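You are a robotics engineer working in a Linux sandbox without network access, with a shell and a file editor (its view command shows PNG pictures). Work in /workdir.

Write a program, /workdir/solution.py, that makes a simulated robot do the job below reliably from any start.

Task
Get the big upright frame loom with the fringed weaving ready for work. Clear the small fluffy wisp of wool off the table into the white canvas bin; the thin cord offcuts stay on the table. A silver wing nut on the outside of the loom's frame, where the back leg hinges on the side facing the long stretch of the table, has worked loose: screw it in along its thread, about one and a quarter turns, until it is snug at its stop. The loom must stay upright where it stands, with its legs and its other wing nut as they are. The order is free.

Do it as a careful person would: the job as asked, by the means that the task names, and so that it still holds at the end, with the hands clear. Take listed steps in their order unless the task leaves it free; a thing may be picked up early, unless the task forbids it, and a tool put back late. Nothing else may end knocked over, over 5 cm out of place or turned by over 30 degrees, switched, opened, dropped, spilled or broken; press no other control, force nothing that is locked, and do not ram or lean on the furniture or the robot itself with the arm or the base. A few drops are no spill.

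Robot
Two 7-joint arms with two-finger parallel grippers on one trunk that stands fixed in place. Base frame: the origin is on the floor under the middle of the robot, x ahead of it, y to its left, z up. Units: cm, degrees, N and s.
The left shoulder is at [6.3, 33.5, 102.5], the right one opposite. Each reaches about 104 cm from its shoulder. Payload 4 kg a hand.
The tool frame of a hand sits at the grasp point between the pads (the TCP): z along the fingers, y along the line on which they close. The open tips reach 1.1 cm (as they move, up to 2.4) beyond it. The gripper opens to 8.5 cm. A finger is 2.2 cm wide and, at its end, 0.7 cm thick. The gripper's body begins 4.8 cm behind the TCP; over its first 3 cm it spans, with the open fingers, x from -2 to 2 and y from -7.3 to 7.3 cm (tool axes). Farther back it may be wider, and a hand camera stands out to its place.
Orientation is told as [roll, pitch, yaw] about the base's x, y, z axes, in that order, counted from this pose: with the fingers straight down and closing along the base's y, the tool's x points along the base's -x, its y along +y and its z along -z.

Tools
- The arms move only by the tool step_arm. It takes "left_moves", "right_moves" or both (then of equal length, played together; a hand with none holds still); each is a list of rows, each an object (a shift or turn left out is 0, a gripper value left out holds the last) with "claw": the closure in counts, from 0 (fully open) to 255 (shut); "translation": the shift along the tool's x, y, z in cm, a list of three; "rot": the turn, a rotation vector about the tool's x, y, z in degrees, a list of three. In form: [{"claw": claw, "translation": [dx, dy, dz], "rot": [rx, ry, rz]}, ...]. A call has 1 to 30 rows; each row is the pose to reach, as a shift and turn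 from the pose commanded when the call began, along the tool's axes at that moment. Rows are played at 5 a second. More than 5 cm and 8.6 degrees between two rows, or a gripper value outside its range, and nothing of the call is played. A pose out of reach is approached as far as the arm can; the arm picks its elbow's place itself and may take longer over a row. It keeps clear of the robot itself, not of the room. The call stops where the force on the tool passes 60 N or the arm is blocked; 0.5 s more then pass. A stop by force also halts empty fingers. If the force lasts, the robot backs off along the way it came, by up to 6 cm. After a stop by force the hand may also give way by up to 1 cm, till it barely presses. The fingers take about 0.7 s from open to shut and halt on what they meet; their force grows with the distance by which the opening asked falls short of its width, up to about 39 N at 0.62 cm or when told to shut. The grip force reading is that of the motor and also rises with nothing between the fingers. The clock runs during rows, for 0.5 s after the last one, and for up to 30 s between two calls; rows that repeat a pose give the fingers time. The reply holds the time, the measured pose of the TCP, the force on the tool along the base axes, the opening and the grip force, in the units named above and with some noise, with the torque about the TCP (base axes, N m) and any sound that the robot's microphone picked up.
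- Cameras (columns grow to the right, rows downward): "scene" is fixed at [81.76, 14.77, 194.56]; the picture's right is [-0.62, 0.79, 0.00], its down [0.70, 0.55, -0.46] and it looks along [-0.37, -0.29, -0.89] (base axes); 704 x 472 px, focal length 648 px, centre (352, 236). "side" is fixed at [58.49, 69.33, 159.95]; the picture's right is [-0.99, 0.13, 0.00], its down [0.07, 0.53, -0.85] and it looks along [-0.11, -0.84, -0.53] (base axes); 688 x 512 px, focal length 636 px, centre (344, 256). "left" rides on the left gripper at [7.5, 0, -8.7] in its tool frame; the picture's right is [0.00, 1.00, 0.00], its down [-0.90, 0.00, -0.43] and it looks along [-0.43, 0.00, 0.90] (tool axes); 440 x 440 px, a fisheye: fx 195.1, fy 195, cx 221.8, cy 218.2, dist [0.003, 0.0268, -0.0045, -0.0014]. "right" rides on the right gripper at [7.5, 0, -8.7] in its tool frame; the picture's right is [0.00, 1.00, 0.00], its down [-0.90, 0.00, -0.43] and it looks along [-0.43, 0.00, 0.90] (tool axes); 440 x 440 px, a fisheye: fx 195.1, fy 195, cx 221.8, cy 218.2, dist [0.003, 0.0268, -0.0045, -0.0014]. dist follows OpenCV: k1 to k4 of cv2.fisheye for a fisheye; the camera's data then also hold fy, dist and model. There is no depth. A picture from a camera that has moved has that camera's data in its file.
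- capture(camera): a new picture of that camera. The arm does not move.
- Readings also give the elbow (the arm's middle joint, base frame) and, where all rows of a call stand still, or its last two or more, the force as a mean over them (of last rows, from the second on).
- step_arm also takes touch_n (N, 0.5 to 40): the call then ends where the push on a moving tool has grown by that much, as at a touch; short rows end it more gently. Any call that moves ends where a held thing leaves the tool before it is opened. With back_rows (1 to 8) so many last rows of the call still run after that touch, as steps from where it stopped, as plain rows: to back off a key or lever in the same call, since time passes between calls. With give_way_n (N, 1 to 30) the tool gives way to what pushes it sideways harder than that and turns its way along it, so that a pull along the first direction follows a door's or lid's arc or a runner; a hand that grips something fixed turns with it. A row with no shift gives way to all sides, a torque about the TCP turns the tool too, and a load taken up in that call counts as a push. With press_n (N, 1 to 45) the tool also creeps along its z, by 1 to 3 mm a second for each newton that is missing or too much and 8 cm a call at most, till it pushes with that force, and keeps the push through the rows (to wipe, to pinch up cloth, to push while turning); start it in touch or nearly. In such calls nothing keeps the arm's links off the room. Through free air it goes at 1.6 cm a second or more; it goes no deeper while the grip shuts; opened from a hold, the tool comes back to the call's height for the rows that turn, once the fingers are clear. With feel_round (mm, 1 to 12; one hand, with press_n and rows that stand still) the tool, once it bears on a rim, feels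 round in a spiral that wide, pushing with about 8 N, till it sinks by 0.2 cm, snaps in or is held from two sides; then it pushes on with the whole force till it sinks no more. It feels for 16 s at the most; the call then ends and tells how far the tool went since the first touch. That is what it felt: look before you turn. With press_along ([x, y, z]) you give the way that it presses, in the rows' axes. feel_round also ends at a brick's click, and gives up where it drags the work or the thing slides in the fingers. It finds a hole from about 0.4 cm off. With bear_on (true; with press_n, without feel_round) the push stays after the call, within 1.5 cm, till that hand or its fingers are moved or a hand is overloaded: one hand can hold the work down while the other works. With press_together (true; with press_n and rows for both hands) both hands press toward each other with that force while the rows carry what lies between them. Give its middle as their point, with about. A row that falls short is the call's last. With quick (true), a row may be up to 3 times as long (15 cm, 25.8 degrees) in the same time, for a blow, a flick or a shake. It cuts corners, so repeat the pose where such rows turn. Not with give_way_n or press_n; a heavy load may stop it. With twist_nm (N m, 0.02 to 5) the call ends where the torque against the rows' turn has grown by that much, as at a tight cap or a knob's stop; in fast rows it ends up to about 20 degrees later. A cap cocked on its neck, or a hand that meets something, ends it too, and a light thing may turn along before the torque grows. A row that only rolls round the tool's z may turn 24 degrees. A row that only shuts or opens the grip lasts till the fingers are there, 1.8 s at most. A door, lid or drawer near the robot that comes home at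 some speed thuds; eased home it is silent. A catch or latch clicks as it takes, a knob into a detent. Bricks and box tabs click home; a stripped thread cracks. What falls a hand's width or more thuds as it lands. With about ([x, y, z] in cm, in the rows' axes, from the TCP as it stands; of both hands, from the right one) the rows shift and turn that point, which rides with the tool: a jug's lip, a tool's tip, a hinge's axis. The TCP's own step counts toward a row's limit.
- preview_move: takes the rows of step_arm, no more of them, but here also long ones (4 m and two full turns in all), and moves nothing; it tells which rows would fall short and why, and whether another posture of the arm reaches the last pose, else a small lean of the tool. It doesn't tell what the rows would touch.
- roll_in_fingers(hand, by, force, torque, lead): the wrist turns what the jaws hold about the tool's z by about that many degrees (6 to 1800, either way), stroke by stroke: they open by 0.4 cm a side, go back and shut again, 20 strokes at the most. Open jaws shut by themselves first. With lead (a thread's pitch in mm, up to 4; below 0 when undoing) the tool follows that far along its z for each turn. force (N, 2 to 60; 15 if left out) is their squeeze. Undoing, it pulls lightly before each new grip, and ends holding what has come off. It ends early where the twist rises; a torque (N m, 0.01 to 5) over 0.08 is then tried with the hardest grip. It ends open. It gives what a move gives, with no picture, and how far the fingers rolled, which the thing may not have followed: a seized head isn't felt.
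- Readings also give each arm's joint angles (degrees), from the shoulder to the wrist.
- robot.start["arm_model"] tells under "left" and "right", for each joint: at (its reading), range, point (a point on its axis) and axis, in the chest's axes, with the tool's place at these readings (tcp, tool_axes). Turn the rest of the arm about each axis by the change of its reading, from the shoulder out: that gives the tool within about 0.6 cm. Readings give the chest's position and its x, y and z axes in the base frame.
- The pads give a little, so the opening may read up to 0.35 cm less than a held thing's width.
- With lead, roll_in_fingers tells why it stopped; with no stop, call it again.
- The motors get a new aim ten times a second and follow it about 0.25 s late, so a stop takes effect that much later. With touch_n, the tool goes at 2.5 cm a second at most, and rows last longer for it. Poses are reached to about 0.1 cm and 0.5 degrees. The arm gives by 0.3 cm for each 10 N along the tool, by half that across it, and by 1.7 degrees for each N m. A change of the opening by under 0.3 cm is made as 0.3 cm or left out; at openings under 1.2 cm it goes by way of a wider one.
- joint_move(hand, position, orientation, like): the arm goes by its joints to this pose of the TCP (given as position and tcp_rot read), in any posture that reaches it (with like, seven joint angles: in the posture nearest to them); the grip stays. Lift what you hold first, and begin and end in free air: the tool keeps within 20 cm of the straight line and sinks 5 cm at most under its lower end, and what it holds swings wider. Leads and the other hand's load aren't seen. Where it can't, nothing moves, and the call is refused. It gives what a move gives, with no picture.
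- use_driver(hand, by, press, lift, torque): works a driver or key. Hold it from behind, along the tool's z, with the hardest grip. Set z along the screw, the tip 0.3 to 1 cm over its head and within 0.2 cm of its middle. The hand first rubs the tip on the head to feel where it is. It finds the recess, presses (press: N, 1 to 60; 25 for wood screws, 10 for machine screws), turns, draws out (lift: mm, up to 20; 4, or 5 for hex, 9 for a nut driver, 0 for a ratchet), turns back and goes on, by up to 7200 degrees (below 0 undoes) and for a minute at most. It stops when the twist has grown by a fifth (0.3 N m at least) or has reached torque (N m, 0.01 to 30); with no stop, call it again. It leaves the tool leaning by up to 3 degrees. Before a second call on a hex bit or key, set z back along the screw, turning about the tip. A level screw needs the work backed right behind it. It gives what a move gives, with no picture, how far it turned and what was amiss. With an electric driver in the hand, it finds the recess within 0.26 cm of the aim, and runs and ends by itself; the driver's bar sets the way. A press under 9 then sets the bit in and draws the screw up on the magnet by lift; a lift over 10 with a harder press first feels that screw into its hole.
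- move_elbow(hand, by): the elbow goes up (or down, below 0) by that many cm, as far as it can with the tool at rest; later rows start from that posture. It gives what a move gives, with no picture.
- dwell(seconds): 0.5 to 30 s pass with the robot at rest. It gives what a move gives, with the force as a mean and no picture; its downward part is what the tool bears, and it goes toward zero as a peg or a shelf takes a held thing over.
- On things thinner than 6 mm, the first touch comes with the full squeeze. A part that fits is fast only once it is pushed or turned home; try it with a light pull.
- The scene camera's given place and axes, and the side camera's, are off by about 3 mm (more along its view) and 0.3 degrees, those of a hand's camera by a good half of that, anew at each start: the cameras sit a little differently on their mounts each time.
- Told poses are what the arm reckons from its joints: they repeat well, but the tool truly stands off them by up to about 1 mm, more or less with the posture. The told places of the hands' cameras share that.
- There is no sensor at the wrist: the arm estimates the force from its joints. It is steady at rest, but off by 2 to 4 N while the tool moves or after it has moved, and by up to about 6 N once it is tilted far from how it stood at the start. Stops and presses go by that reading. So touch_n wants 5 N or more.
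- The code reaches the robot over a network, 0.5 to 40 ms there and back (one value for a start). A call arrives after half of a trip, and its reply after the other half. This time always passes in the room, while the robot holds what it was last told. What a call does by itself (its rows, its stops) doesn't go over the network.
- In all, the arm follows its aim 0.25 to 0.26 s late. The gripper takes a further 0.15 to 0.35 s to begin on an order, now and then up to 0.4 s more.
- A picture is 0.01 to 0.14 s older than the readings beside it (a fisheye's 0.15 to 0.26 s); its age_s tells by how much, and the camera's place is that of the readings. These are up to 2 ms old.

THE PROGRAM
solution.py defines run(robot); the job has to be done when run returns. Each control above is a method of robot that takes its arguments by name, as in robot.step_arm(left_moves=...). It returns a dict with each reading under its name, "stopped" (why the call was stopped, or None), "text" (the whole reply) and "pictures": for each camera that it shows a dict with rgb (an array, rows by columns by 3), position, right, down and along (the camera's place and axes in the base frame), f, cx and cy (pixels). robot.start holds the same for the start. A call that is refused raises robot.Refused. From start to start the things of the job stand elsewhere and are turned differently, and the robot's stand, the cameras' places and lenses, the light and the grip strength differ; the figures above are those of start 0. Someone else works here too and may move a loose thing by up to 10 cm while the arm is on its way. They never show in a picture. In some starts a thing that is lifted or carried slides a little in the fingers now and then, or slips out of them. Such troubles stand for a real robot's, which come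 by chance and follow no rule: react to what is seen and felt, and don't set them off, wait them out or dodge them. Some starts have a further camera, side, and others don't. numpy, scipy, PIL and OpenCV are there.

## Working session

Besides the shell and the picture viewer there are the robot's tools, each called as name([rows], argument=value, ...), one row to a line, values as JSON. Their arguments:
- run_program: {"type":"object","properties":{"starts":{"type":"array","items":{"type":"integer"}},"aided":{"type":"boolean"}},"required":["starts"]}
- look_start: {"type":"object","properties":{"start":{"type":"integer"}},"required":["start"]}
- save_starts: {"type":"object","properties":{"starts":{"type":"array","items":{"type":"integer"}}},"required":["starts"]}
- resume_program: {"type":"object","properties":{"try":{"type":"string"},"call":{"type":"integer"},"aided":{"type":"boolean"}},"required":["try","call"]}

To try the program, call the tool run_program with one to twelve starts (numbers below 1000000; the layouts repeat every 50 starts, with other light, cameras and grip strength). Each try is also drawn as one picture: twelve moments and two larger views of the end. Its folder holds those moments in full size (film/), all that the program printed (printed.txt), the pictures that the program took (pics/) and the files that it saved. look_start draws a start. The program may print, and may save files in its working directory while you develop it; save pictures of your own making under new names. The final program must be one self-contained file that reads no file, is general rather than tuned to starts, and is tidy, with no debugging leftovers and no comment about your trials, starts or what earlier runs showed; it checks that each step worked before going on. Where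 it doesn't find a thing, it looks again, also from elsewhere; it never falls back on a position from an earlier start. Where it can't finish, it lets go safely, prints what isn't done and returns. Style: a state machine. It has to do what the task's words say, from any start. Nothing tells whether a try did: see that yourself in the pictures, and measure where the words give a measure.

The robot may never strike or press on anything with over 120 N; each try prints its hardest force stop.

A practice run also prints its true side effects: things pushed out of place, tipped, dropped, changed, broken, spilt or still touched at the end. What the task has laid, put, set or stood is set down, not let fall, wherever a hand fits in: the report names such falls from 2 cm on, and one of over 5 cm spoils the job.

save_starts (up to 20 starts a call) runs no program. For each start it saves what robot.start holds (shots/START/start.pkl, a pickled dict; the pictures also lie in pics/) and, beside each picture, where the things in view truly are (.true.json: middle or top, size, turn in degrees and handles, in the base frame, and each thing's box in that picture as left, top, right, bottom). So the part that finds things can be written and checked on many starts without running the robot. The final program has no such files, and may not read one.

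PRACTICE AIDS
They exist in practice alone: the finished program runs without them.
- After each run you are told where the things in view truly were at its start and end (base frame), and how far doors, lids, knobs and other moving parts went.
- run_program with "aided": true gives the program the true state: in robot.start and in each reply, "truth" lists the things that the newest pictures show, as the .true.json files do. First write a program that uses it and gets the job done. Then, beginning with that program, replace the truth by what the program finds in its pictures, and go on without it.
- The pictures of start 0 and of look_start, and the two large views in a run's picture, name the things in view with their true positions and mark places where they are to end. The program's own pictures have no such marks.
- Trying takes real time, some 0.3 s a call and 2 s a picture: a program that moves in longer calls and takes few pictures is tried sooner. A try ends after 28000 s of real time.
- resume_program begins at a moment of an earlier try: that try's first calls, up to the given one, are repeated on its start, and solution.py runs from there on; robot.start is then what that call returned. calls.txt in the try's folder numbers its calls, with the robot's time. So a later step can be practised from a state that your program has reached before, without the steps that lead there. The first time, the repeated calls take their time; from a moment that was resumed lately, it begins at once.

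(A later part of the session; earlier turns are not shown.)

```bash
cd /workdir; cat src/a_geom.py src/c_hand.py src/d_camera.py src/e_shapes.py src/f_things.py
```

```text
"""Gets the frame loom ready: screws its loose wing nut home and clears the wisp of wool into the bin.

Lengths are in cm and angles in degrees, in the robot's base frame unless a name says otherwise.
"""
import copy
import warnings
from collections import Counter
from dataclasses import dataclass, replace

import cv2
import numpy as np
from scipy.spatial.transform import Rotation

TABLE = 75.0
UP = np.array([0.0, 0.0, 1.0])
FINGERS_DOWN = np.diag([-1.0, 1.0, -1.0])


class Trouble(Exception):
    """A step did not work; the message says what is amiss."""


# ---------------------------------------------------------------- geometry

def unit(v):
    v = np.asarray(v, float)
    return v / (np.linalg.norm(v, axis=-1, keepdims=True) + 1e-12)


def heading(angle):
    """The level unit vector at this angle from the base's x."""
    a = np.radians(angle)
    return np.stack([np.cos(a), np.sin(a), np.zeros_like(a)], -1)


def axes(z, x):
    """The rotation with this z axis whose x axis is nearest to x."""
    z = unit(z)
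    x = unit(x - z * np.dot(x, z))
    return np.column_stack([x, np.cross(z, x), z])


def turned(rotvec):
    return Rotation.from_rotvec(rotvec, degrees=True).as_matrix()


def rotvec_of(matrix):
    return Rotation.from_matrix(matrix).as_rotvec(degrees=True)


def rpy_of(matrix):
    with warnings.catch_warnings():
        warnings.simplefilter("ignore")
        return Rotation.from_matrix(matrix @ FINGERS_DOWN.T).as_euler("xyz", degrees=True)


def matrix_of(rpy):
    return Rotation.from_euler("xyz", rpy, degrees=True).as_matrix() @ FINGERS_DOWN


def box(middle, half, turn=np.eye(3)):
    """The signed distance to a box, as a function of points. The other solids work alike."""
    def distance(points):
        d = np.abs((points - middle) @ turn) - half
        return np.linalg.norm(np.maximum(d, 0), axis=-1) + np.minimum(d.max(-1), 0)
    return distance


def rod(a, b, radius):
    span = b - a

    def distance(points):
        t = np.clip((points - a) @ span / (span @ span + 1e-9), 0, 1)
        return np.linalg.norm(points - a - t[..., None] * span, axis=-1) - radius
    return distance


def balls(centres, radii):
    return lambda points: (np.linalg.norm(points[..., None, :] - centres, axis=-1) - radii).min(-1)


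def tub(middle, yaw, half, corner, top, taper=0.0, wall=np.inf):
    """An upright solid on the table with a rounded rectangle for its rim, narrower by taper at its foot."""
    flat = turned(UP * yaw)[:2, :2]
    slant = np.cos(np.arctan2(taper, top - TABLE))

    def distance(points):
        above = points[..., 2] - top
        inset = taper * np.clip(-above / (top - TABLE), 0, 1)
        d = np.abs((points[..., :2] - middle[:2]) @ flat) - half + corner + inset[..., None]
        side = slant * (np.linalg.norm(np.maximum(d, 0), axis=-1) + np.minimum(d.max(-1), 0) - corner)
        side = np.maximum(side, -side - wall)
        return np.hypot(np.maximum(side, 0), np.maximum(above, 0)) + np.minimum(np.maximum(side, above), 0)
    return distance


def least_gap(solids, points):
    return np.min([solid(points) for solid in solids], 0)

# ---------------------------------------------------------------- driving a hand

class Hand:
    """One arm of the robot; keeps its last readings and the pose it was told to take."""

    def __init__(self, robot, name):
        self.robot, self.name = robot, name
        self.chain = Chain(robot.start, name)
        self.reply = robot.start
        self.aim, self.aim_turn = self.position, self.turn
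        self.way_out = []

    def read(self, what):
        return np.array(self.reply[f"{self.name}_{what}"], float)

    @property
    def position(self):
        return self.read("position")

    @property
    def turn(self):
        return matrix_of(self.read("tcp_rot"))

    @property
    def joints(self):
        return self.read("joint angles")

    @property
    def opening(self):
        return float(self.read("width"))

    def _arrive(self, reply, position, turn):
        """Notes a move's reply and tells whether the move got to its end."""
        self.reply = reply
        arrived = not reply["stopped"] and np.linalg.norm(self.position - position) < 1.5
        self.aim, self.aim_turn = (position, turn) if arrived else (self.position, self.turn)
        return arrived

    def follow(self, poses, claw=None, stride=2.0, swing=8.0, **guards):
        """Takes the tool through the poses on straight lines; False if it was stopped."""
        path, (position, turn) = [], (self.aim, self.aim_turn)
        for next_position, next_turn in poses:
            shift, rotvec = next_position - position, rotvec_of(next_turn @ turn.T)
            rows = int(np.ceil(max(np.linalg.norm(shift) / stride - 0.1, np.linalg.norm(rotvec) / swing, 1)))
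            path += [(position + shift * k / rows, turned(rotvec * k / rows) @ turn) for k in range(1, rows + 1)]
            position, turn = next_position, next_turn
        for first in range(0, len(path), 20):
            part = path[first:first + 20]
            moves = [{"translation": ((p - self.aim) @ self.aim_turn).tolist(),
                      "rot": rotvec_of(self.aim_turn.T @ t).tolist(),
                      **({} if claw is None else {"claw": claw})} for p, t in part]
            if not self._arrive(self.robot.step_arm(**{f"{self.name}_moves": moves}, **guards), *part[-1]):
                return False
        return True

    def move(self, position=None, turn=None, **how):
        return self.follow([(self.aim if position is None else position,
                             self.aim_turn if turn is None else turn)], **how)

    def swing_to(self, q):
        """Goes straight by the joints, in pieces short enough to leave the arm no other way."""
        start = self.joints
        pieces = int(np.ceil(np.abs((q - start)[:6]).max() / 40 + 1e-6))
        for k in range(1, pieces + 1):
            posture = start + (q - start) * k / pieces
            position, turn = (x[0] for x in self.chain.forward(posture[None])[:2])
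            try:
                reply = self.robot.joint_move(hand=self.name, position=position.tolist(),
                                              orientation=rpy_of(turn).tolist(), like=posture.tolist())
                arrived = self._arrive(reply, position, turn)
            except self.robot.Refused:
                arrived = self.follow(self.poses(np.linspace(self.joints, posture, 8)[1:]))
                self.match_elbow(posture)
            if not arrived:
                raise Trouble(f"the {self.name} arm was stopped on its way")

    def poses(self, postures):
        return list(zip(*self.chain.forward(postures)[:2]))

    def match_elbow(self, q):
        """Swings the elbow to the height that it has in this posture."""
        wanted, elbow = self.chain.forward(np.array([q, self.joints]))[2][:, 3, 2]
        if abs(wanted - elbow) > 0.5:
            self.reply = self.robot.move_elbow(hand=self.name, by=float(wanted - elbow))

    def roll(self, by, swing=8.0):
        """Turns the tool about its own z."""
        return self.follow([(self.aim, self.aim_turn @ turned(UP * by * k / 4)) for k in range(1, 5)]
                           if abs(by) > 90 else [(self.aim, self.aim_turn @ turned(UP * by))], swing=swing)

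    def open_to(self, opening):
        self.move(claw=claw_for(opening))

    def back_out(self):
        """Takes the tool along its noted way out, from the pose that lies nearest."""
        for _ in range(4):
            if self.way_out:
                nearest = np.argmin([np.linalg.norm(position - self.aim) for position, _ in self.way_out])
                if self.follow(self.way_out[min(nearest + 1, len(self.way_out) - 1):]):
                    self.way_out = []
        if self.way_out:
            raise Trouble(f"the {self.name} hand cannot back out")

    def wait(self, seconds=0.5):
        self.reply = self.robot.dwell(seconds=seconds)

    def solids(self):
        centres, radii = self.chain.body(self.joints[None], self.opening)
        return [balls(centres[0, radii >= 4], radii[radii >= 4] + 3)]

    def mask(self, camera):
        """Leaves this arm out of a picture."""
        centres, radii = self.chain.body(self.joints[None], self.opening)
        tcp, tool = (x[0] for x in self.chain.forward(self.joints[None])[:2])
        centres = (centres[0] - tcp) @ tool @ self.turn.T + self.position
        far_enough = np.linalg.norm(centres - camera.position, axis=1) > 1.7 * radii
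        camera.hide(centres[far_enough], radii[far_enough])
        return camera

    def look(self):
        self.wait()
        return self.mask(Camera(self.robot.capture(camera=self.name)["pictures"][self.name]))


# ---------------------------------------------------------------- seeing

class Camera:
    """One picture with the place and the lens it was taken with."""

    def __init__(self, picture):
        self.rgb = picture["rgb"]
        self.position = np.array(picture["position"], float)
        self.axes = np.array([picture[name] for name in ("right", "down", "along")], float)
        self.focal = np.array([picture["f"], picture.get("fy", picture["f"])])
        self.centre = np.array([picture["cx"], picture["cy"]])
        self.fisheye = picture.get("model") == "fisheye"
        self.bend = np.r_[picture["dist"][::-1], 1.0] if self.fisheye else None
        self.free = np.ones(self.rgb.shape[:2], np.uint8)
        if self.fisheye:
            self.free = cv2.circle(0 * self.free, tuple(map(int, self.centre)), int(1.08 * self.focal[0]), 1, -1)

    def project(self, points):
        seen = (points - self.position) @ self.axes.T
        if self.fisheye:
            aside = np.hypot(seen[..., 0], seen[..., 1]) + 1e-9
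            angle = np.arctan2(aside, seen[..., 2])
            scale = angle * np.polyval(self.bend, angle ** 2) / aside
        else:
            scale = 1 / np.maximum(seen[..., 2], 1e-3)
        return self.centre + self.focal * seen[..., :2] * scale[..., None]

    def rays(self, pixels):
        flat = (pixels - self.centre) / self.focal
        ahead = np.ones(flat.shape[:-1])
        if self.fisheye:
            angles, aside = np.linspace(1e-4, 1.5, 150), np.linalg.norm(flat, axis=-1) + 1e-9
            ahead = aside / np.tan(np.interp(aside, angles * np.polyval(self.bend, angles ** 2), angles))
        return unit(np.concatenate([flat, ahead[..., None]], -1) @ self.axes)

    def without(self, solids, coarse=3):
        """A copy that leaves out the parts of the picture that show these solids, or nothing of the table."""
        rows, columns = self.free.shape
        pixels = np.stack(np.meshgrid(np.arange(0, columns, coarse), np.arange(0, rows, coarse)), -1) + coarse // 2
        rays = self.rays(pixels)
        depth = np.minimum((TABLE + 1 - self.position[2]) / np.minimum(rays[..., 2], -1e-3), 200)
        gone, clear = np.zeros(depth.shape), np.ones(depth.shape, bool)
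        for _ in range(60):
            going = clear & (gone < depth)
            gap = least_gap(solids, self.position + gone[going, None] * rays[going])
            gone[going] += np.maximum(gap, 0.6)
            clear[going] = gap > 0.3
        other = self.copy()
        other.free *= np.kron(clear, np.ones((coarse, coarse), np.uint8))[:rows, :columns]
        return other

    def copy(self):
        return copy.deepcopy(self)

    def hide(self, centres, radii):
        """Leaves out the parts of the picture that these balls cover."""
        for centre, radius in zip(centres, radii):
            sight = centre - self.position
            if sight @ self.axes[2] > 0.3 * np.linalg.norm(sight):
                ring = heading(np.arange(0, 360, 30)) @ axes(sight, self.axes[0]).T
                outline = np.clip(self.project(centre + radius * ring), -5000, 5000)
                cv2.fillPoly(self.free, [outline.astype(np.int32)], 0)

    def shade(self, weights, blur):
        """The logarithm of a mix of the colours, which shadows only shift; not a number where nothing is seen."""
        mix = cv2.GaussianBlur(self.rgb.astype(np.float32) @ np.float32(weights), (0, 0), blur)
        return np.where(self.free > 0, np.log(mix + 6), np.nan).astype(np.float32)

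    def sample(self, layer, points):
        """A layer's values at points that are given in rows and columns."""
        return cv2.remap(layer, self.project(points).astype(np.float32), None, cv2.INTER_LINEAR,
                         borderValue=(np.nan,) * 4)

    def flatten(self, middle, across, along, half, pixel):
        """The picture of a plane through middle, and the point that each of its pixels shows."""
        steps = pixel * np.arange(-round(half / pixel), round(half / pixel) + 1)
        points = middle + steps[None, :, None] * across + steps[:, None, None] * along
        return self.sample(np.where(self.free[..., None] > 0, self.rgb, np.nan).astype(np.float32), points), points


@dataclass
class Place:
    """Where a thing stands on the table, and how well the pictures bear that out."""
    middle: np.ndarray
    yaw: float
    match: float = 0.0

    def way(self, vector):
        return turned(UP * self.yaw) @ vector

    def spot(self, point):
        return self.middle + self.way(point)

    def distance(self, other):
        return np.linalg.norm(self.middle - other.middle)


def edge(a, b, count, round_by=0.0, square_by=np.zeros((2, 3))):
    """Samples of one side of a bar, which is thickened by a radius or by two half axes.

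    A row holds a point, the tangent, the radius and the half axes. The bar's outside lies toward
    the cross product of the tangent and the line of sight.
    """
    points = np.linspace(a, b, count)
    return np.c_[points, np.tile(np.r_[unit(points[1] - points[0]), round_by, np.ravel(square_by)], (count, 1))]


def bar(a, b, count, **thickness):
    return np.vstack([edge(a, b, count, **thickness), edge(b, a, count, **thickness)])


def hoop(half, corner, height, count, round_by=0.0, inward=False, slope=0.0):
    """Samples of the outer, or else the inner, side of a rim that is a rounded rectangle and rises along x."""
    outward = heading(np.arange(0.5, 360))
    fine = corner * outward + np.sign(outward) * np.r_[np.broadcast_to(half, 2) - corner, 0] + height * UP
    fine[:, 2] += slope * fine[:, 0]
    length = np.r_[0, np.cumsum(np.linalg.norm(np.roll(fine, -1, 0) - fine, axis=1))]
    index = np.interp((np.arange(count) + 0.5) / count * length[-1], length, np.arange(361))
    points = fine[index.astype(int)] + (index % 1)[:, None] * (np.roll(fine, -1, 0) - fine)[index.astype(int)]
    tangents = np.cross(heading(index + 0.5), UP) * (-1 if inward else 1)
    return np.c_[points, tangents, np.full(count, round_by), np.zeros((count, 6))]


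def contrast(camera, layer, outline, poses, reach):
    """For each pose (x, y, yaw) and sample: how much brighter it is just inside the outline than just outside."""
    turn = turned(UP * poses[:, 2:]).transpose(0, 2, 1).astype(np.float32)
    points, tangents, wide, deep = (outline[:, i:i + 3].astype(np.float32) @ turn for i in (0, 3, 7, 10))
    points[..., :2] += poses[:, None, :2]
    outward = unit(np.cross(tangents, points - camera.position))
    radius = outline[:, 6] + np.abs(np.sum(outward * wide, -1)) + np.abs(np.sum(outward * deep, -1))
    inside, outside = (camera.sample(layer, points + (radius + step)[..., None] * outward) for step in (-reach, reach))
    return np.tanh((inside - outside) / 0.6)


def fit(cameras, outline, colours, xs, ys, yaws, reach=0.6):
    """The place at which an outline matches the pictures best, searched over a grid and then refined."""
    layers = [camera.shade(colours, 0.8) for camera in cameras]
    dice = np.random.default_rng(0)

    def contrasts(poses, reach):
        return np.hstack([contrast(camera, layer, outline, poses, reach) for camera, layer in zip(cameras, layers)])

    def best(poses, reach, count):
        parts = np.array_split(poses, len(poses) // 2000 + 1)
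        merit = np.concatenate([np.nansum(contrasts(part, reach), 1) for part in parts])
        return poses[np.argsort(-merit)[:count]]

    poses = best(np.stack(np.meshgrid(xs, ys, yaws), -1).reshape(-1, 3), reach, 20)
    spread = np.array([np.ptp(values[:2]) for values in (xs, ys, yaws)], float)
    for narrow in (0.6, 0.4, 0.25, 0.15, 0.1, 0.06):
        tries = poses + narrow * spread * dice.normal(size=(12, len(poses), 3))
        poses = best(np.vstack([poses, *tries]), reach * min(1, 0.45 + narrow), 20)
    x, y, yaw = poses[0]
    found = contrasts(poses[:1], reach)
    return Place(np.array([x, y, 0]), yaw, np.nansum(found) / max(np.isfinite(found).sum(), 0.7 * len(outline)))


# ---------------------------------------------------------------- the things on the table

LEFT = np.array([0.0, 1.0, 0.0])
LEAN = turned(24 * LEFT) @ UP
FRONT = np.cross(LEAN, LEFT)
LEG = turned(-24 * LEFT) @ -UP
HINGE = 112.8 * UP
BALL_RADIUS, BALL_HEIGHT = 5.9, 80.7
GREY, BLUE = (0.4, 0.4, 0.2), (0.0, 0.0, 1.0)


def on_loom(up, left, front=0.0):
    """A point of the loom, from its left wing nut: along the frame, sideways and out of the frame's plane."""
    return HINGE + up * LEAN + left * LEFT + front * FRONT


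def loom_solids(place):
    frame, legs = axes(place.way(LEAN), place.way(FRONT)), axes(place.way(LEG), UP)
    return [box(place.spot(on_loom(-11.5, -23.2)), [1.9, 22.3, 30], frame),
            box(place.spot(on_loom(-20, -23.2, 2)), [3, 19, 21], frame),
            rod(place.spot(HINGE), place.spot(HINGE + 1.2 * LEFT), 1.5),
            *(box(place.spot(on_loom(0, side) + 20 * LEG), [0.9, 0.6, 21.4], legs) for side in (-0.6, -45.8))]


def ball_solids(radius, height):
    return lambda place: [balls(place.spot(height * UP)[None], radius)]


def tub_solids(off, half, corner, top, **shape):
    return lambda place: [tub(place.spot(np.r_[off, 0]), place.yaw, np.array(half), corner, top, **shape)]


@dataclass
class Kind:
    """What a kind of thing looks like, how finely it has to be searched for, and what room it takes."""
    outline: np.ndarray
    colours: tuple
    reach: float
    yaws: tuple
    least_match: float
    solids: callable = None

    def find(self, cameras, around, within):
        """Its place in a square of the table, or None."""
        xs, ys = (middle + np.arange(-half, half + 0.01, 1.6 * self.reach)
                  for middle, half in zip(around, np.broadcast_to(within, 2)))
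        place = fit(cameras, self.outline, self.colours, xs, ys, np.array(self.yaws, float), self.reach)
        return place if place.match >= self.least_match else None


KINDS = {
    "loom": Kind(np.vstack([
        bar(on_loom(0, -0.6) + 4 * LEG, on_loom(0, -0.6) + 40 * LEG, 10,
            square_by=[0.6 * LEFT, 0.9 * np.cross(LEG, LEFT)]),
        edge(on_loom(-38, -2.2), on_loom(16, -2.2), 14, square_by=[LEFT, 1.8 * FRONT]),
        edge(on_loom(17.75, -1.5), on_loom(17.75, -44), 10, square_by=[0.75 * LEAN, 1.9 * FRONT])]),
        GREY, 0.7, range(-20, 21, 4), 0.42, loom_solids),
    "bin": Kind(hoop([9.1, 11.7], 3.3, 95.2, 32, round_by=0.5, inward=True, slope=0.2),
                BLUE, 0.8, range(-40, 41, 20), 0.42, tub_solids([0.8, 0.2], [10.9, 13.1], 3, 98)),
    "rope ball": Kind(hoop(0.01, 0.01, 80.9, 20, round_by=6.0), BLUE, 0.8, [0], 0.48,
                      ball_solids(BALL_RADIUS, BALL_HEIGHT)),
    "spool": Kind(np.vstack([hoop(0.01, 0.01, 87.3, 16, round_by=4.35), hoop(0.85, 0.85, 90, 6, inward=True)]),
                  BLUE, 0.6, [0], 0.45, tub_solids([0, 0], 4.1, 4.1, 90)),
    "round basket": Kind(hoop([18.2, 19.1], 18.2, 99.6, 36, round_by=1.9, inward=True, slope=0.05),
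                         GREY, 1.0, [0], 0.4, tub_solids([1.2, -0.2], 20, 20, 112)),
    "square basket": Kind(hoop([16.5, 23.5], 6.0, 97.0, 44, round_by=0.55, inward=True),
                          GREY, 0.9, [-10, 0, 10], 0.3, tub_solids([0.8, 0.7], [17.5, 23.5], 3, 98.5, taper=5.5)),
}
YARN = Kind(hoop(0.01, 0.01, 91.8, 20, round_by=3.2), BLUE, 0.5, [0], 0.3, ball_solids(3.3, 91.8))
BIN_WALL = tub_solids([0, 0], [10.1, 12.7], 3.8, 97.5, wall=1.6)
ROVING_TOP = 89.1
WISP = Kind(hoop([4.0, 2.0], 1.2, TABLE + 1.2, 28), BLUE, 0.8, range(0, 180, 20), 0.68)
WISP_HALF = np.array([3.8, 1.9, 1.15])

HOLD = on_loom(10, -44.2, 1.8)
FAR_BAR = Kind(np.vstack([bar(on_loom(4, -44.2, 1.8), on_loom(16, -44.2, 1.8), 12, round_by=1.0),
                          edge(on_loom(18.55, -42.4, 2), on_loom(18.55, -45.6, 2), 8)]) - np.r_[HOLD[:2], [0] * 11],
               GREY, 0.2, [0], 0.6)
```

```bash
cd /workdir; cat src/b_arm.py src/g_spot.py; cat dbg.py; cat t_hold.py; cat lg.sh
```

```text
# ---------------------------------------------------------------- the arm's model

def tip_reach(opening):
    """How far the finger tips reach beyond the TCP."""
    return 1.1 + 0.93 * (np.sqrt(5.715 ** 2 - (opening / 2 - 0.49) ** 2) - 4.3)


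def claw_for(opening):
    return int(np.interp(opening, [0, 0.6, 1.8, 3.5, 5.2, 6.9, 8.5], [255, 240, 200, 150, 100, 50, 0]))


def hand_balls(opening):
    """Balls (x, y, z, radius in the tool frame) that cover a hand with its cameras, for each opening."""
    half, tip = opening / 2, tip_reach(opening)
    joint_y = np.interp(half, [0, 2.1, 4.25], [5.55, 6.1, 6.2])
    joint_z = np.interp(half, [0, 2.1, 4.25], [-6.4, -7.4, -8.75])
    cover = [(0, 0, z, 4.0) for z in (-10, -13, -16, -19, -22, -25)]
    cover += [(-3.2, 0, -10.3, 2.4), (5, 0, -11, 2.3), (5.3, 0, -15.5, 2.8)]
    for side in (-1, 1):
        for x in (-0.55, 0.55):
            cover += [(x, side * (half + out), tip - back, radius) for out, back, radius in
                      ((0.35, 0.6, 0.7), (0.5, 1.9, 0.8), (1.0, 3.5, 1.05), (2.3, 5.1, 1.1))]
        cover += [(0, side * (half + 2.4 + joint_y) / 2, (tip - 5.1 + joint_z) / 2, 1.4),
                  (0, side * joint_y, joint_z, 1.5), (0, side * (half / 2 + 1), tip / 2 - 5.9, 2.2),
                  (0, side * 3.6, -8.3, 2.1), (7.6, side * 0.6, -9.7, 2.6), (5.6, side * 2.4, -16, 2.6)]
    return np.stack([np.stack(np.broadcast_arrays(opening, *ball)[1:], -1) for ball in cover], -2)


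class Chain:
    """The kinematics of one arm, worked out for many postures (rows of joint angles) at once."""

    def __init__(self, start, hand):
        model = start["arm_model"][hand]
        chest, origin = np.array(start["chest axes"]).T, np.array(start["chest position"])
        self.rest = np.array(model["at"])
        self.low, self.high = np.array(model["range"]).T + np.array([[6, 6, 6, 11, 6, 6, 6], [-6] * 7])
        self.points = np.array(model["point"]) @ chest.T + origin
        self.axes = unit(np.array(model["axis"]) @ chest.T)
        self.tcp = chest @ model["tcp"] + origin
        self.tool = chest @ np.array(model["tool_axes"]).T

    def forward(self, q):
        """The TCP, the tool's axes, and a point on each joint's axis with that axis."""
        turn, shift = np.tile(np.eye(3), (len(q), 1, 1)), np.zeros((len(q), 3))
        points, joint_axes = np.empty((len(q), 7, 3)), np.empty((len(q), 7, 3))
        for i, (point, axis) in enumerate(zip(self.points, self.axes)):
            points[:, i], joint_axes[:, i] = turn @ point + shift, turn @ axis
            turn = turn @ turned((q[:, i, None] - self.rest[i]) * axis)
            shift = points[:, i] - turn @ point
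        return turn @ self.tcp + shift, turn @ self.tool, points, joint_axes

    def nudge(self, q, jacobian, error):
        """The least change of the joints that makes up for an error."""
        gram = jacobian.transpose(0, 2, 1) @ jacobian + 4 * np.eye(error.shape[1])
        step = np.degrees(jacobian @ np.linalg.solve(gram, error[..., None]))[..., 0]
        step *= np.minimum(1, 22 / (np.abs(step).max(1, keepdims=True) + 1e-9))
        return np.clip(q + step, self.low, self.high)

    def inverse(self, position, turn, q, rounds=40):
        """The postures that reach a pose from q on, and by how much each misses it."""
        for left in range(rounds, -1, -1):
            tcp, tool, points, joint_axes = self.forward(q)
            error = np.c_[position - tcp, 20 * np.radians(rotvec_of(turn @ tool.transpose(0, 2, 1)))]
            if left:
                jacobian = np.concatenate([np.cross(joint_axes, tcp[:, None] - points), 20 * joint_axes], -1)
                q = self.nudge(q, jacobian, error)
        return q, np.linalg.norm(error, axis=1)

    def body(self, q, opening):
        """The centres and radii of balls that cover the hand and the arm."""
        tcp, tool, points, joint_axes = self.forward(q)
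        hand = hand_balls(np.broadcast_to(opening, len(q)))
        shoulder, elbow, wrist = (points[:, i, None] for i in (1, 3, 5))
        share = np.linspace(0.12, 0.88, 7)[:, None]
        both = np.array([[-1.0], [1.0]])
        centres = [tcp[:, None] + hand[..., :3] @ tool.transpose(0, 2, 1),
                   shoulder + (0.3 + 0.7 * share) * (elbow - shoulder), elbow + 1.5 * both * joint_axes[:, 3, None],
                   elbow + share * (wrist - elbow), wrist + 1.2 * both * joint_axes[:, 5, None]]
        return np.concatenate(centres, 1), np.r_[hand[0, :, 3], [5.0] * 7, 5.3, 5.3, [4.4] * 9]


def lowest_edge(tool, opening):
    """Where the lowest edge of the finger tips lies, from the TCP."""
    opening = np.asarray(opening)[..., None]
    return (tool[..., 2] * tip_reach(opening) - tool[..., 0] * 1.1 * np.clip(8 * tool[..., 2:, 0], -1, 1)
            - tool[..., 1] * (opening / 2 + 0.6) * np.sign(tool[..., 2:, 1]))


@dataclass
class Reach:
    """A planned contact: postures from free air down to it, along the table, and from there out again."""
    way_in: np.ndarray
    slide: np.ndarray
    way_out: np.ndarray
    opening: float


class Planner:
    """Finds postures and ways for one arm that keep clear of the given solids."""

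    def __init__(self, chain, solids, seed=0):
        self.chain, self.solids = chain, solids
        self.dice = np.random.default_rng(seed)

    def gap(self, points):
        return least_gap(self.solids, points)

    def room(self, q, opening=8.5):
        """The least gap between the arm and anything else; only the fingers may come near the table."""
        centres, radii = self.chain.body(q, opening)
        over_table = np.where(radii > 1.3, centres[..., 2] - TABLE, np.inf)
        return (np.minimum(self.gap(centres), over_table) - radii).min(1)

    def room_between(self, a, b, opening=8.5):
        """The least gap on each straight line of the joints from a to b, tried about every 3 cm."""
        a, b = np.broadcast_arrays(np.atleast_2d(a), np.atleast_2d(b))
        steps = 1 + np.linalg.norm((b - a) * [0.5, 0.5, 0.35, 0.35, 0.15, 0.15, 0.06], axis=1).astype(int)
        lines = np.vstack([np.linspace(end, begin, count, endpoint=False) for begin, end, count in zip(a, b, steps)])
        return np.minimum.reduceat(self.room(lines, opening), np.cumsum(steps) - steps)

    def route(self, a, b, opening=8.5, count=60):
        """Postures after a, ending with b, between which the joints can go straight."""
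        wanted = min(6.0, self.room(np.array([a, b]), opening).min() - 1.0)
        if self.room_between(a, b, opening)[0] >= wanted:
            return [b]
        best = np.linspace(a, b, 4)
        for spread in (40, 40, 30, 30, 20, 20, 12, 12, 8):
            ways = np.tile(best, (count, 1, 1))
            bend = self.dice.normal(size=(count, 1, 7)) + 0.6 * self.dice.normal(size=(count, 2, 7))
            ways[:, 1:3] += np.linspace(0, spread, count)[:, None, None] * bend
            ways[:, 1:3] = np.clip(ways[:, 1:3], self.chain.low, self.chain.high)
            room = np.min([self.room_between(ways[:, i], ways[:, i + 1], opening) for i in range(3)], 0)
            length = np.linalg.norm(np.diff(ways, axis=1), axis=2).sum(1)
            choice = np.argmin(length + 80 * np.maximum(wanted - room, 0))
            best = ways[choice]
        if room[choice] < min(wanted, 2.5):
            raise Trouble("the arm finds no free way")
        return best[1:]

    def _bring(self, q, target, offset_of, rounds):
        """Changes the postures the least so that a point of the hand comes to the target."""
        for left in range(rounds, -1, -1):
            tcp, tool, points, joint_axes = self.chain.forward(q)
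            point = tcp + offset_of(tool)
            if left:
                q = self.chain.nudge(q, np.cross(joint_axes, point[:, None] - points), target - point)
        return q, np.linalg.norm(target - point, axis=1), tool

    def _ease(self, q, opening, miss, tool):
        """The merit of postures for their room, their reach and an unstrained wrist."""
        room = self.room(q, opening)
        tilt = np.degrees(np.arccos(np.clip(-tool[:, 2, 2], -1, 1)))
        return (np.minimum(room, 1.2) + np.minimum(room - 0.5, 0) + 0.3 * np.clip(room - 1.2, 0, 2)
                - 5 * np.maximum(miss - 0.1, 0) - 0.5 * (tilt / 60) ** 2
                - 0.1 * np.maximum(-30 - q[:, 5], 0) - 0.1 * np.maximum(np.abs(q[:, 4]) - 125, 0))

    def _rate_grips(self, genes, wisp, rounds):
        """A good grip closes level and across the wisp's middle, with the finger tips just above the table."""
        opening, shift, aside = np.clip(genes[:, :3], [4.6, -2.4, -2], [8.4, 2.4, 2]).T
        along = heading(wisp.yaw)

        def pinch(tool):
            between = tool[..., 2] * (tip_reach(opening) - 0.9)[:, None] + tool[..., 1] * aside[:, None]
            return np.c_[between[:, :2], lowest_edge(tool, opening)[:, 2]]

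        spot = np.r_[wisp.middle[:2], TABLE + 0.25] + shift[:, None] * along
        q, miss, tool = self._bring(genes[:, 3:], spot, pinch, rounds)
        slope = np.degrees(np.arcsin(np.clip(np.abs(tool[:, 2, 1]), 0, 1)))
        closing = unit(tool[..., 1] * [1, 1, 0])
        skew = np.degrees(np.arcsin(np.clip(np.abs(closing @ along), 0, 1)))
        outline = heading(np.arange(0, 360, 10)) * WISP_HALF @ turned(UP * wisp.yaw).T - shift[:, None, None] * along
        across = np.einsum("nki,ni->nk", outline, closing) + aside[:, None]
        beside = np.einsum("nki,ni->nk", outline, np.cross(closing, UP))
        play = opening / 2 - np.where(np.abs(beside) < 1.5, np.abs(across), 0).max(1)
        litter = wisp.litter - (spot - aside[:, None] * closing)[:, None]
        near = np.minimum(opening[:, None] / 2 + 1.3 - np.abs(np.einsum("nki,ni->nk", litter, closing)),
                          1.8 - np.abs(np.einsum("nki,ni->nk", litter, np.cross(closing, UP))))
        merit = (self._ease(q, opening, miss, tool) - 1.5 * np.maximum(0.7 - play, 0) - 0.5 * (slope / 10) ** 2
                 - 1.2 * np.tanh(np.clip(near, 0, 1).sum(1) / 4)
                 - np.interp(skew, [0, 30, 50, 65], [0, 0.1, 0.4, 1.1])
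                 - 0.5 * (shift / 2) ** 2 - 0.05 * opening - 0.2 * np.abs(aside))
        return np.c_[merit, opening, shift, aside, q]

    def _rate_presses(self, genes, wisp, rounds):
        """A press only needs one finger tip sunk into the top of the wisp."""
        opening, shift, aside = np.clip(genes[:, :3], [0, -1.5, 0], [8.4, 1.5, 0]).T
        spot = np.r_[wisp.middle[:2], TABLE + 0.9] + shift[:, None] * heading(wisp.yaw)
        q, miss, tool = self._bring(genes[:, 3:], spot, lambda tool: lowest_edge(tool, opening), rounds)
        level = np.maximum(0.15 - np.abs(tool[:, 2, 1]), 0)
        return np.c_[self._ease(q, opening, miss, tool) - 0.15 * shift ** 2 - 10 * level, opening, shift, aside, q]

    def _breed(self, rate, thing, tribes=18, count=70, keep=8):
        """Breeds contacts in separate tribes, each beginning with its own roll of the wrist; the best comes first.

        A row holds the merit, the opening, two shifts of the contact, and the posture.
        """
        reach = thing.middle - self.chain.points[1]
        bearing = np.degrees(np.arctan2(reach[1], reach[0])) * self.chain.axes[0, 2]
        genes = self.dice.uniform(-1, 1, (tribes, 3 * count, 10)) * [1.5, 2, 0.8, 20, 25, 120, 25, 100, 40, 10]
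        genes += [6.8, 0, 0, bearing, 80, 0, 40, 0, 60, 0]
        genes[..., 9] += np.linspace(-160, 160, tribes)[:, None]
        pool = np.empty((tribes, 0, 11))
        for generation in range(40):
            rated = rate(genes.reshape(-1, 10), thing, 3 if generation else 12)
            pool = np.concatenate([pool, rated.reshape(tribes, -1, 11)], 1)
            pool = np.take_along_axis(pool, np.argsort(-pool[..., :1], 1)[:, :keep], 1)
            genes = pool[:, self.dice.integers(keep, size=count), 1:]
            vigour = 0.95 ** generation * self.dice.uniform(0.1, 1, (tribes, count, 1))
            genes += vigour * self.dice.normal(size=genes.shape) * [1.2, 1.2, 0.7, 6, 6, 20, 12, 20, 14, 18]
        return pool.reshape(-1, 11)[np.argsort(-pool[..., 0].ravel())]

    def _grow(self, contacts, lookout, least_room, stroke=(), longest=20, beam=60, children=14, stride=2.0):
        """Grows ways from the contacts into free air: the best one and its opening, or None twice.

        The finger tip first goes along the stroke's level directions; the next two strides only lift the tool.
        """
        ways, opening, cost = contacts[:, None, 4:], contacts[:, 1], -8 * contacts[:, 0]
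        goal = self.chain.forward(lookout[None])[0]
        motion = np.zeros((len(contacts), 6))
        for step in range(-len(stroke), longest):
            ways, opening, cost, before = (np.repeat(x, children, 0) for x in (ways, opening, cost, motion))
            tcp, tool = self.chain.forward(ways[:, -1])[:2]
            motion = before + self.dice.normal(size=before.shape) * [0.4, 0.4, 0.4, 1.8, 1.8, 1.8]
            if step < 0:
                motion[:, :3] = stroke[step]
            elif step < 2:
                lift = motion[:, :3] + (UP - tool[..., 2]) * (0.2 if step else 0.7)
                motion = np.c_[lift - tool[..., 1] * np.sum(lift * tool[..., 1], 1, keepdims=True), 0 * lift]
            motion = np.c_[unit(motion[:, :3]), np.clip(motion[:, 3:], -4, 4)]
            next_tool = turned(motion[:, 3:]) @ tool
            tip = tcp + lowest_edge(tool, opening) + stride * motion[:, :3]
            target = tip - lowest_edge(next_tool, opening)
            q, miss = self.chain.inverse(target, next_tool, ways[:, -1], 4)
            room = self.room(q, opening)
            cost = (cost + 3 * np.maximum(np.clip(1.4 + 0.2 * step, 1.4, 4.5) - room, 0) ** 2
                    + 25 * np.maximum(0.9 - room, 0) + 30 * np.maximum(miss - 0.1, 0)
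                    + 0.6 * np.sum((motion - before)[:, :3] ** 2, 1) + 0.004 * np.sum((q - ways[:, -1]) ** 2, 1))
            ahead = -1.2 * np.minimum(room, 6)
            if step >= 0:
                ahead += 0.4 * np.linalg.norm(target - goal, axis=1)
                cost += 8 * np.maximum(TABLE + min(1.3 + 1.0 * step, 2.6 + 0.3 * step) - tip[:, 2], 0)
            keep = np.argsort(cost + ahead)[:beam]
            ways = np.concatenate([ways, q[:, None]], 1)[keep]
            opening, cost, motion = opening[keep], cost[keep], motion[keep]
            if step >= 5 and room[keep[0]] > 4.5 and self.room(ways[0], opening[0]).min() > least_room:
                if step >= 10 or self.room_between(ways[0, -1], lookout, opening[0])[0] > 4:
                    return ways[0], opening[0]
        return None, None

    def _way_from(self, q, opening, lookout):
        return self._grow(np.tile(np.r_[0, opening, 0, 0, q], (40, 1)), lookout, 0.5)[0]

    def grips(self, wisp):
        return self._breed(self._rate_grips, wisp)

    def grip(self, grips, lookout):
        """Plans the way to one of the best of these grips, or None."""
        way, opening = self._grow(grips, lookout, 0.2)
        return None if way is None else Reach(way[::-1], [], way, opening)

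    def presses(self, wisp):
        return self._breed(self._rate_presses, wisp)

    def drag(self, presses, way, lookout, strides=4):
        """Plans to drag the wisp in this direction from one of the best of these presses, or None."""
        way_out, opening = self._grow(presses, lookout, 0.8, [way] * strides, longest=11)
        way_back = None if way_out is None else self._way_from(way_out[0], opening, lookout)
        return None if way_back is None else Reach(way_back[::-1], way_out[1:strides + 1], way_out[strides:], opening)

    def shove(self, ball, shift, after, lookout, gap=1.3):
        """Plans to push the rope ball, nested against the side of both fingers so that it cannot turn, or None.

        after is the planner for the room with the ball shifted.
        """
        way, middle = unit(shift), ball.spot(BALL_HEIGHT * UP)

        def rate(genes, _, rounds):
            opening, deeper, aside = np.clip(genes[:, :3], [4.5, -2, 0], [7, 2, 0]).T

            def nest(tool):
                out = np.sign(tool[..., 0] @ way) * (1.1 + np.sqrt(BALL_RADIUS ** 2 - opening ** 2 / 4) + gap)
                return tool[..., 0] * out[:, None] + tool[..., 2] * (tip_reach(opening) - 1.7 - 0.3 * deeper)[:, None]

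            q, miss, tool = self._bring(genes[:, 3:], middle, nest, rounds)
            end, end_miss = self.chain.inverse(middle - nest(tool) + shift, tool, q, 3)
            merit = np.minimum(self._ease(q, opening, miss, tool), after._ease(end, opening, end_miss, tool))
            astray = tool[..., 0] @ np.c_[np.cross(way, UP), UP]
            return np.c_[merit - astray ** 2 @ [23, 3], opening, deeper, aside, q]

        merit, opening, _, _, *q = self._breed(rate, ball)[0]
        tcp, tool = self.chain.forward(np.array([q]))[:2]
        slide = self.chain.inverse(tcp + [shift + gap * way, shift], tool, np.array([q, q]))[0]
        way_back, way_out = self._way_from(q, opening, lookout), after._way_from(slide[1], opening, lookout)
        if merit < -0.8 or way_back is None or way_out is None:
            return None
        return Reach(way_back[::-1], slide, way_out, opening)

    def lowering(self, spot, held, opening, seed, count=500):
        """The postures from which, and down to which, the held wisp is lowered as level as may be onto a spot.

        held gives the wisp's axes and middle in the tool's frame.
        """
        wisp_axes, wisp_middle = held
        away = unit((spot - self.chain.points[1]) * [1, 1, 0])
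        lean = unit(0.4 * away - UP + self.dice.normal(0, 0.3, (count, 3)) * [1, 1, 0])
        turn = np.array([axes(z, x) for z, x in zip(lean, self.dice.normal(size=(count, 3)))])
        tcp = spot - turn @ wisp_middle
        high, high_miss = self.chain.inverse(tcp + 15 * UP, turn, np.tile(seed, (count, 1)))
        low, low_miss = self.chain.inverse(tcp, turn, high, 12)
        ends = spot + np.array([-2.2, 2.2])[:, None, None] * (turn @ wisp_axes[:, 0])
        room = np.min([self.room(low, opening), self.room(high, opening), self.gap(ends).min(0) - 1], 0)
        tilts = np.abs((turn @ wisp_axes)[:, 2, :2])
        merit = (np.minimum(room, 2.5) - tilts @ [3, 1] - 10 * (high_miss + low_miss)
                 - np.linalg.norm(high - seed, axis=1) / 150 - 0.1 * np.maximum(25 - high[:, 3], 0))
        best = merit.argmax()
        if max(high_miss[best], low_miss[best]) > 0.3 or room[best] < 0:
            raise Trouble("the hand finds no way into the bin")
        return high[best], low[best]


def coolness(rgb):
    """High on grey and silver things, low on wood and on the tablecloth, in light and shade alike."""
    return np.log((rgb[..., 2] + 12) / (rgb[..., 0] + 12))


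def spot_washer(cameras, guess, axis, within):
    """Where each camera's line of sight to the wing nut's washer meets the plane through the guess, or None.

    The pictures first agree on the rough place, as a glare on the wood may mislead a single one.
    """
    pixel, across = 0.025, np.cross(axis, UP)
    merits = []
    for camera in cameras:
        rgb, points = camera.flatten(guess, across, UP, within + 1.5, pixel)
        cool = np.nan_to_num(coolness(rgb))
        steps = []
        for x, y, _ in heading(np.arange(0, 360, 10)):
            if (x * across + y * UP) @ unit(camera.position - guess) > -0.12:
                inside, outside = (cv2.warpAffine(cool, np.array([[1, 0, -x * out], [0, 1, -y * out]]), cool.shape)
                                   for out in (0.64 / pixel, 0.82 / pixel))
                steps.append(np.tanh((inside - outside) / 0.25))
        merits.append(np.mean(steps, 0))

    def peak(merit, middle, radius):
        return np.argmax(np.where(np.linalg.norm(points - middle, axis=-1) < radius, merit, -np.inf))

    slack = [25 + int(80 * abs(unit(camera.position - guess)[2])) for camera in cameras]
    agreed = sum(cv2.blur(cv2.dilate(merit, np.ones((rows, 25))), (25, 25)) for merit, rows in zip(merits, slack))
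    rough = points.reshape(-1, 3)[peak(agreed, guess, within)]
    peaks = [peak(merit, rough, 1.1) for merit in merits]
    if min(merit.flat[index] for merit, index in zip(merits, peaks)) < 0.2:
        return None
    return points.reshape(-1, 3)[peaks]


def cross_sights(cameras, sighted, tools):
    """The point where the lines of sight meet, the camera's shift on its mount that lets them, and the misfit."""
    rows, sides = [], []
    for camera, point, tool in zip(cameras, sighted, tools):
        off_line = np.eye(3) - np.outer(*[unit(point - camera.position)] * 2)
        rows.append(off_line @ np.c_[np.eye(3), -tool[:, :2]])
        sides.append(off_line @ camera.position)
    solved, misfit = np.linalg.lstsq(np.vstack(rows), np.hstack(sides), rcond=None)[:2]
    return solved[:3], solved[3:], np.sqrt(misfit.sum())


def spot_wings(sightings, axis):
    """The wings' direction as a turn about the nut's axis from the upright, from views along that axis."""
    angles = np.arange(0, 180, 2.0)
    outward = turned(angles[:, None] * axis) @ UP
    sideways = np.cross(axis, outward)[:, None]
    wings = np.r_[np.linspace(0.8, 1.25, 6), -np.linspace(0.8, 1.25, 6)][:, None] * outward[:, None]
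    merit = 0
    for camera, washer in sightings:
        shades, middle = np.log(camera.rgb.astype(np.float32) + 12), washer + 1.2 * unit(camera.position - washer)
        ridges = []
        for shift in (-0.1, -0.05, 0, 0.05, 0.1):
            on, left, right = (camera.sample(shades, middle + wings + (shift + side) * sideways)
                               for side in (0, 0.24, -0.24))
            ridges.append(np.tanh(np.sqrt(np.maximum((on - left) * (on - right), 0)) / 0.2).mean((1, 2)))
        merit = merit + np.max(ridges, 0)
    return angles[np.argmax(merit)]


@dataclass
class Wisp(Place):
    """The wisp's place, with the spots around it where cords or other pale things lie."""
    litter: np.ndarray = None


def spot_wisp(camera, around, within):
    """The wisp on the table, or None. It is pale all through, which a bunch of cords is not."""
    camera = camera.copy()
    for _ in range(3):
        place = WISP.find([camera], around, within)
        if place is None:
            return None
        middle = place.middle + (TABLE + WISP_HALF[2]) * UP
        rgb, points = camera.flatten(middle - 0.5 * UP, heading(place.yaw), heading(place.yaw + 90), 8, 0.4)
        blue, off = np.log(rgb[..., 2] + 6), np.abs((points - middle) @ turned(UP * place.yaw))
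        core, beyond = (off[..., 0] < 3) & (off[..., 1] < 1.3), (off[..., 0] > 5) | (off[..., 1] > 2.7)
        if np.isfinite(blue[core]).mean() > 0.6:
            cloth = np.nanmedian(blue[beyond])
            paleness = (blue - cloth) / max(np.nanmedian(blue[core]) - cloth, 0.5)
            if np.nanpercentile(paleness[core], 8) > 0.55:
                return Wisp(middle, place.yaw, place.match, points[beyond & (paleness > 0.5)])
        camera.hide([middle], [2.5])
    return None

# ======== debug harness
import time as _t, traceback as _tb
np.set_printoptions(precision=1, suppress=True, linewidth=200)
_L = []; NUTLOG = 1
def log(*a):
    if not _L: _L.append(open('log.txt', 'w'))
    print(*a, file=_L[0], flush=True)
class _Spy:
    def __init__(s, robot):
        s.r, s.start, s.Refused, s.truth, s.t, s.n = robot, robot.start, robot.Refused, {}, 0, 0
        s.last = {}; s.note(robot.start); s.j = 0
    def note(s, r):
        s.t = r.get('time', s.t)
        for t in r.get('truth') or []:
            s.truth[t['name']] = t
            if t['name'] in ('left loom leg', 'right loom leg', 'frame loom'):
                v = np.r_[t['now']] if 'now' in t else np.r_[t['centre']]
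                o = s.last.setdefault(t['name'], v)
                if np.abs(v - o).max() > 0.25: log('   ~', s.n + 1, t['name'], v, 'F', np.array(r.get('left_wrist_force', 0)), np.array(r.get('right_wrist_force', 0)), 'T', np.array(r.get('left_wrist_torque', 0)) * 10); s.last[t['name']] = v
    def __getattr__(s, k):
        def f(**a):
            try: r = getattr(s.r, k)(**a)
            except s.Refused as e: log('   REFUSED', k, e, np.array(a.get('position', 0)), np.array(a.get('like', 0)), 'from', s.j); raise
            s.note(r); s.n += 1; s.j = r.get('right_joint angles') or getattr(s, 'j', 0)
            if NUTLOG and k == 'step_arm' and 'left_moves' in a and r['left_width'] < 2.0: n = s.truth.get('left wing nut', {}); log('     .', s.n, '%.0f' % a['left_moves'][-1]['rot'][2], n.get('now'), n.get('pivot'), s.truth.get('left loom leg', {}).get('now'), r['left_width'], r['left_grasp_force'], r['left_wrist_torque'][1], r['left_position'])
            if r.get('stopped'): log('   !', s.n, k, r['stopped'][:110])
            for w in ('thud', 'click', 'crack'):
                if w in r.get('text', ''): log('   sound', s.n, w)
            return r
        return f
def _wrap(job, spy, name):
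    f = getattr(job, name)
    def g():
        t = _t.process_time()
        try: return f()
        except Trouble as e: log('   TROUBLE', e); raise
        except Exception: log(_tb.format_exc()); raise
        finally:
            T = spy.truth; x = ''
            if name in ('survey', 'look_around'): x = ' '.join('%s%s%.0f m%.2f' % (k[:6], p.middle[:2], p.yaw, p.match) for k, p in job.places.items())
            if name == 'steady_loom': x = '%s w%.2f' % (job.hold, job.right.opening)
            if name in ('find_nut', 'turn_nut', 'check_nut'): x = '%s wg %.0f turned %.0f true %s %s' % (job.nut.round(2).tolist() if name != 'turn_nut' and job.nut is not None else '', job.wings or 0, job.nut_turned, T.get('left wing nut', {}).get('now'), T.get('left wing nut', {}).get('pivot'))
            if name == 'grip_nut': x = 'w%.2f so %.2f at %s' % (job.left.opening, job.stand_off, job.left.position)
            if name == 'find_wisp' and job.wisp: x = '%s %.0f m%.2f lit%d' % (job.wisp.middle[:2], job.wisp.yaw, job.wisp.match, len(job.wisp.litter))
            if name in ('push_ball', 'return_ball', 'find_wisp') and BALL_JOB in job.undone or name == 'return_ball' and job.ball_home: b = T.get('ball of cotton rope', {}); x += ' ball %s true %s %s %s' % (job.places['rope ball'].middle[:2], b.get('centre'), b.get('yaw'), b.get('tilt'))
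            if name == 'choose_reach' and job.plan: x = 'w%.1f %s room %s' % (job.plan.opening, job.then.__name__, job.planner(job.right).room(job.plan.way_in[::-1][:6], job.plan.opening))
            if name in ('grip_wisp', 'carry_wisp', 'set_down'): x = 'at %s w%.2f' % (job.right.position, job.right.opening)
            if 'wisp of wool' in T and name.split('_')[-1] in ('wisp', 'down'): w = T['wisp of wool']; x += ' true %s %s %s' % (w['centre'], w['yaw'], w['tilt'])
            log('%s #%d t%.0f cpu%.0f' % (name, spy.n, spy.t, _t.process_time() - t), x)
    g.__name__ = name; setattr(job, name, g)
def run(robot):
    spy = _Spy(robot); job = Job(spy)
    for n in 'survey steady_loom find_nut grip_nut turn_nut check_nut leave_loom look_around find_wisp choose_reach reach_in push_ball return_ball withdraw drag_wisp grip_wisp carry_wisp set_down check_wisp finish'.split():
        if hasattr(job, n): _wrap(job, spy, n)
    job.run()
import glob,re,os
from lib import *
for f in sorted(glob.glob('runs/*/log.txt')):
    s=int(f.split('start')[1].split('/')[0])
    if int(f[5:8])<18: continue
    try: d,T=load(s%50)
    except Exception: continue
    if 'left wing nut' not in T: continue
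    p=T['left wing nut']['pivot'];t=open(f).read()
    m=re.findall(r'steady_loom #(\d+).*\[ *([-\d.]+) +([-\d.]+) +[-\d.]+\] w([\d.]+)',t)
    n=re.findall(r'find_nut #\d+.*?\[ *([-\d.]+),? +([-\d.]+),? +([-\d.]+)\]',t)
    if m: print(f[5:-8],p[:2],[(a,round(float(x)-p[0]-2.42,1),round(float(y)-p[1]+44.2,1),w) for a,x,y,w in m],n and [round(float(a)-b,1) for a,b in zip(n[0],p)])
n=$(ls runs|tail -1|cut -c1-3); for d in runs/${1:-$n}_*$2; do echo "== $d"; sed 's/array//g;s/  */ /g;s/stopped in row//;s/(right hand): //;s/(left hand): /L /;s/the force on the tool changed by as much as was asked.*/touch/;s/nut \[[^]]*\] yaw [-0-9.]* wings/wg/;s/ cpu[01] / /' $d/log.txt | grep -v -E "^(finish|leave_loom|check_wisp|survey|look_around|steady)"; done
```

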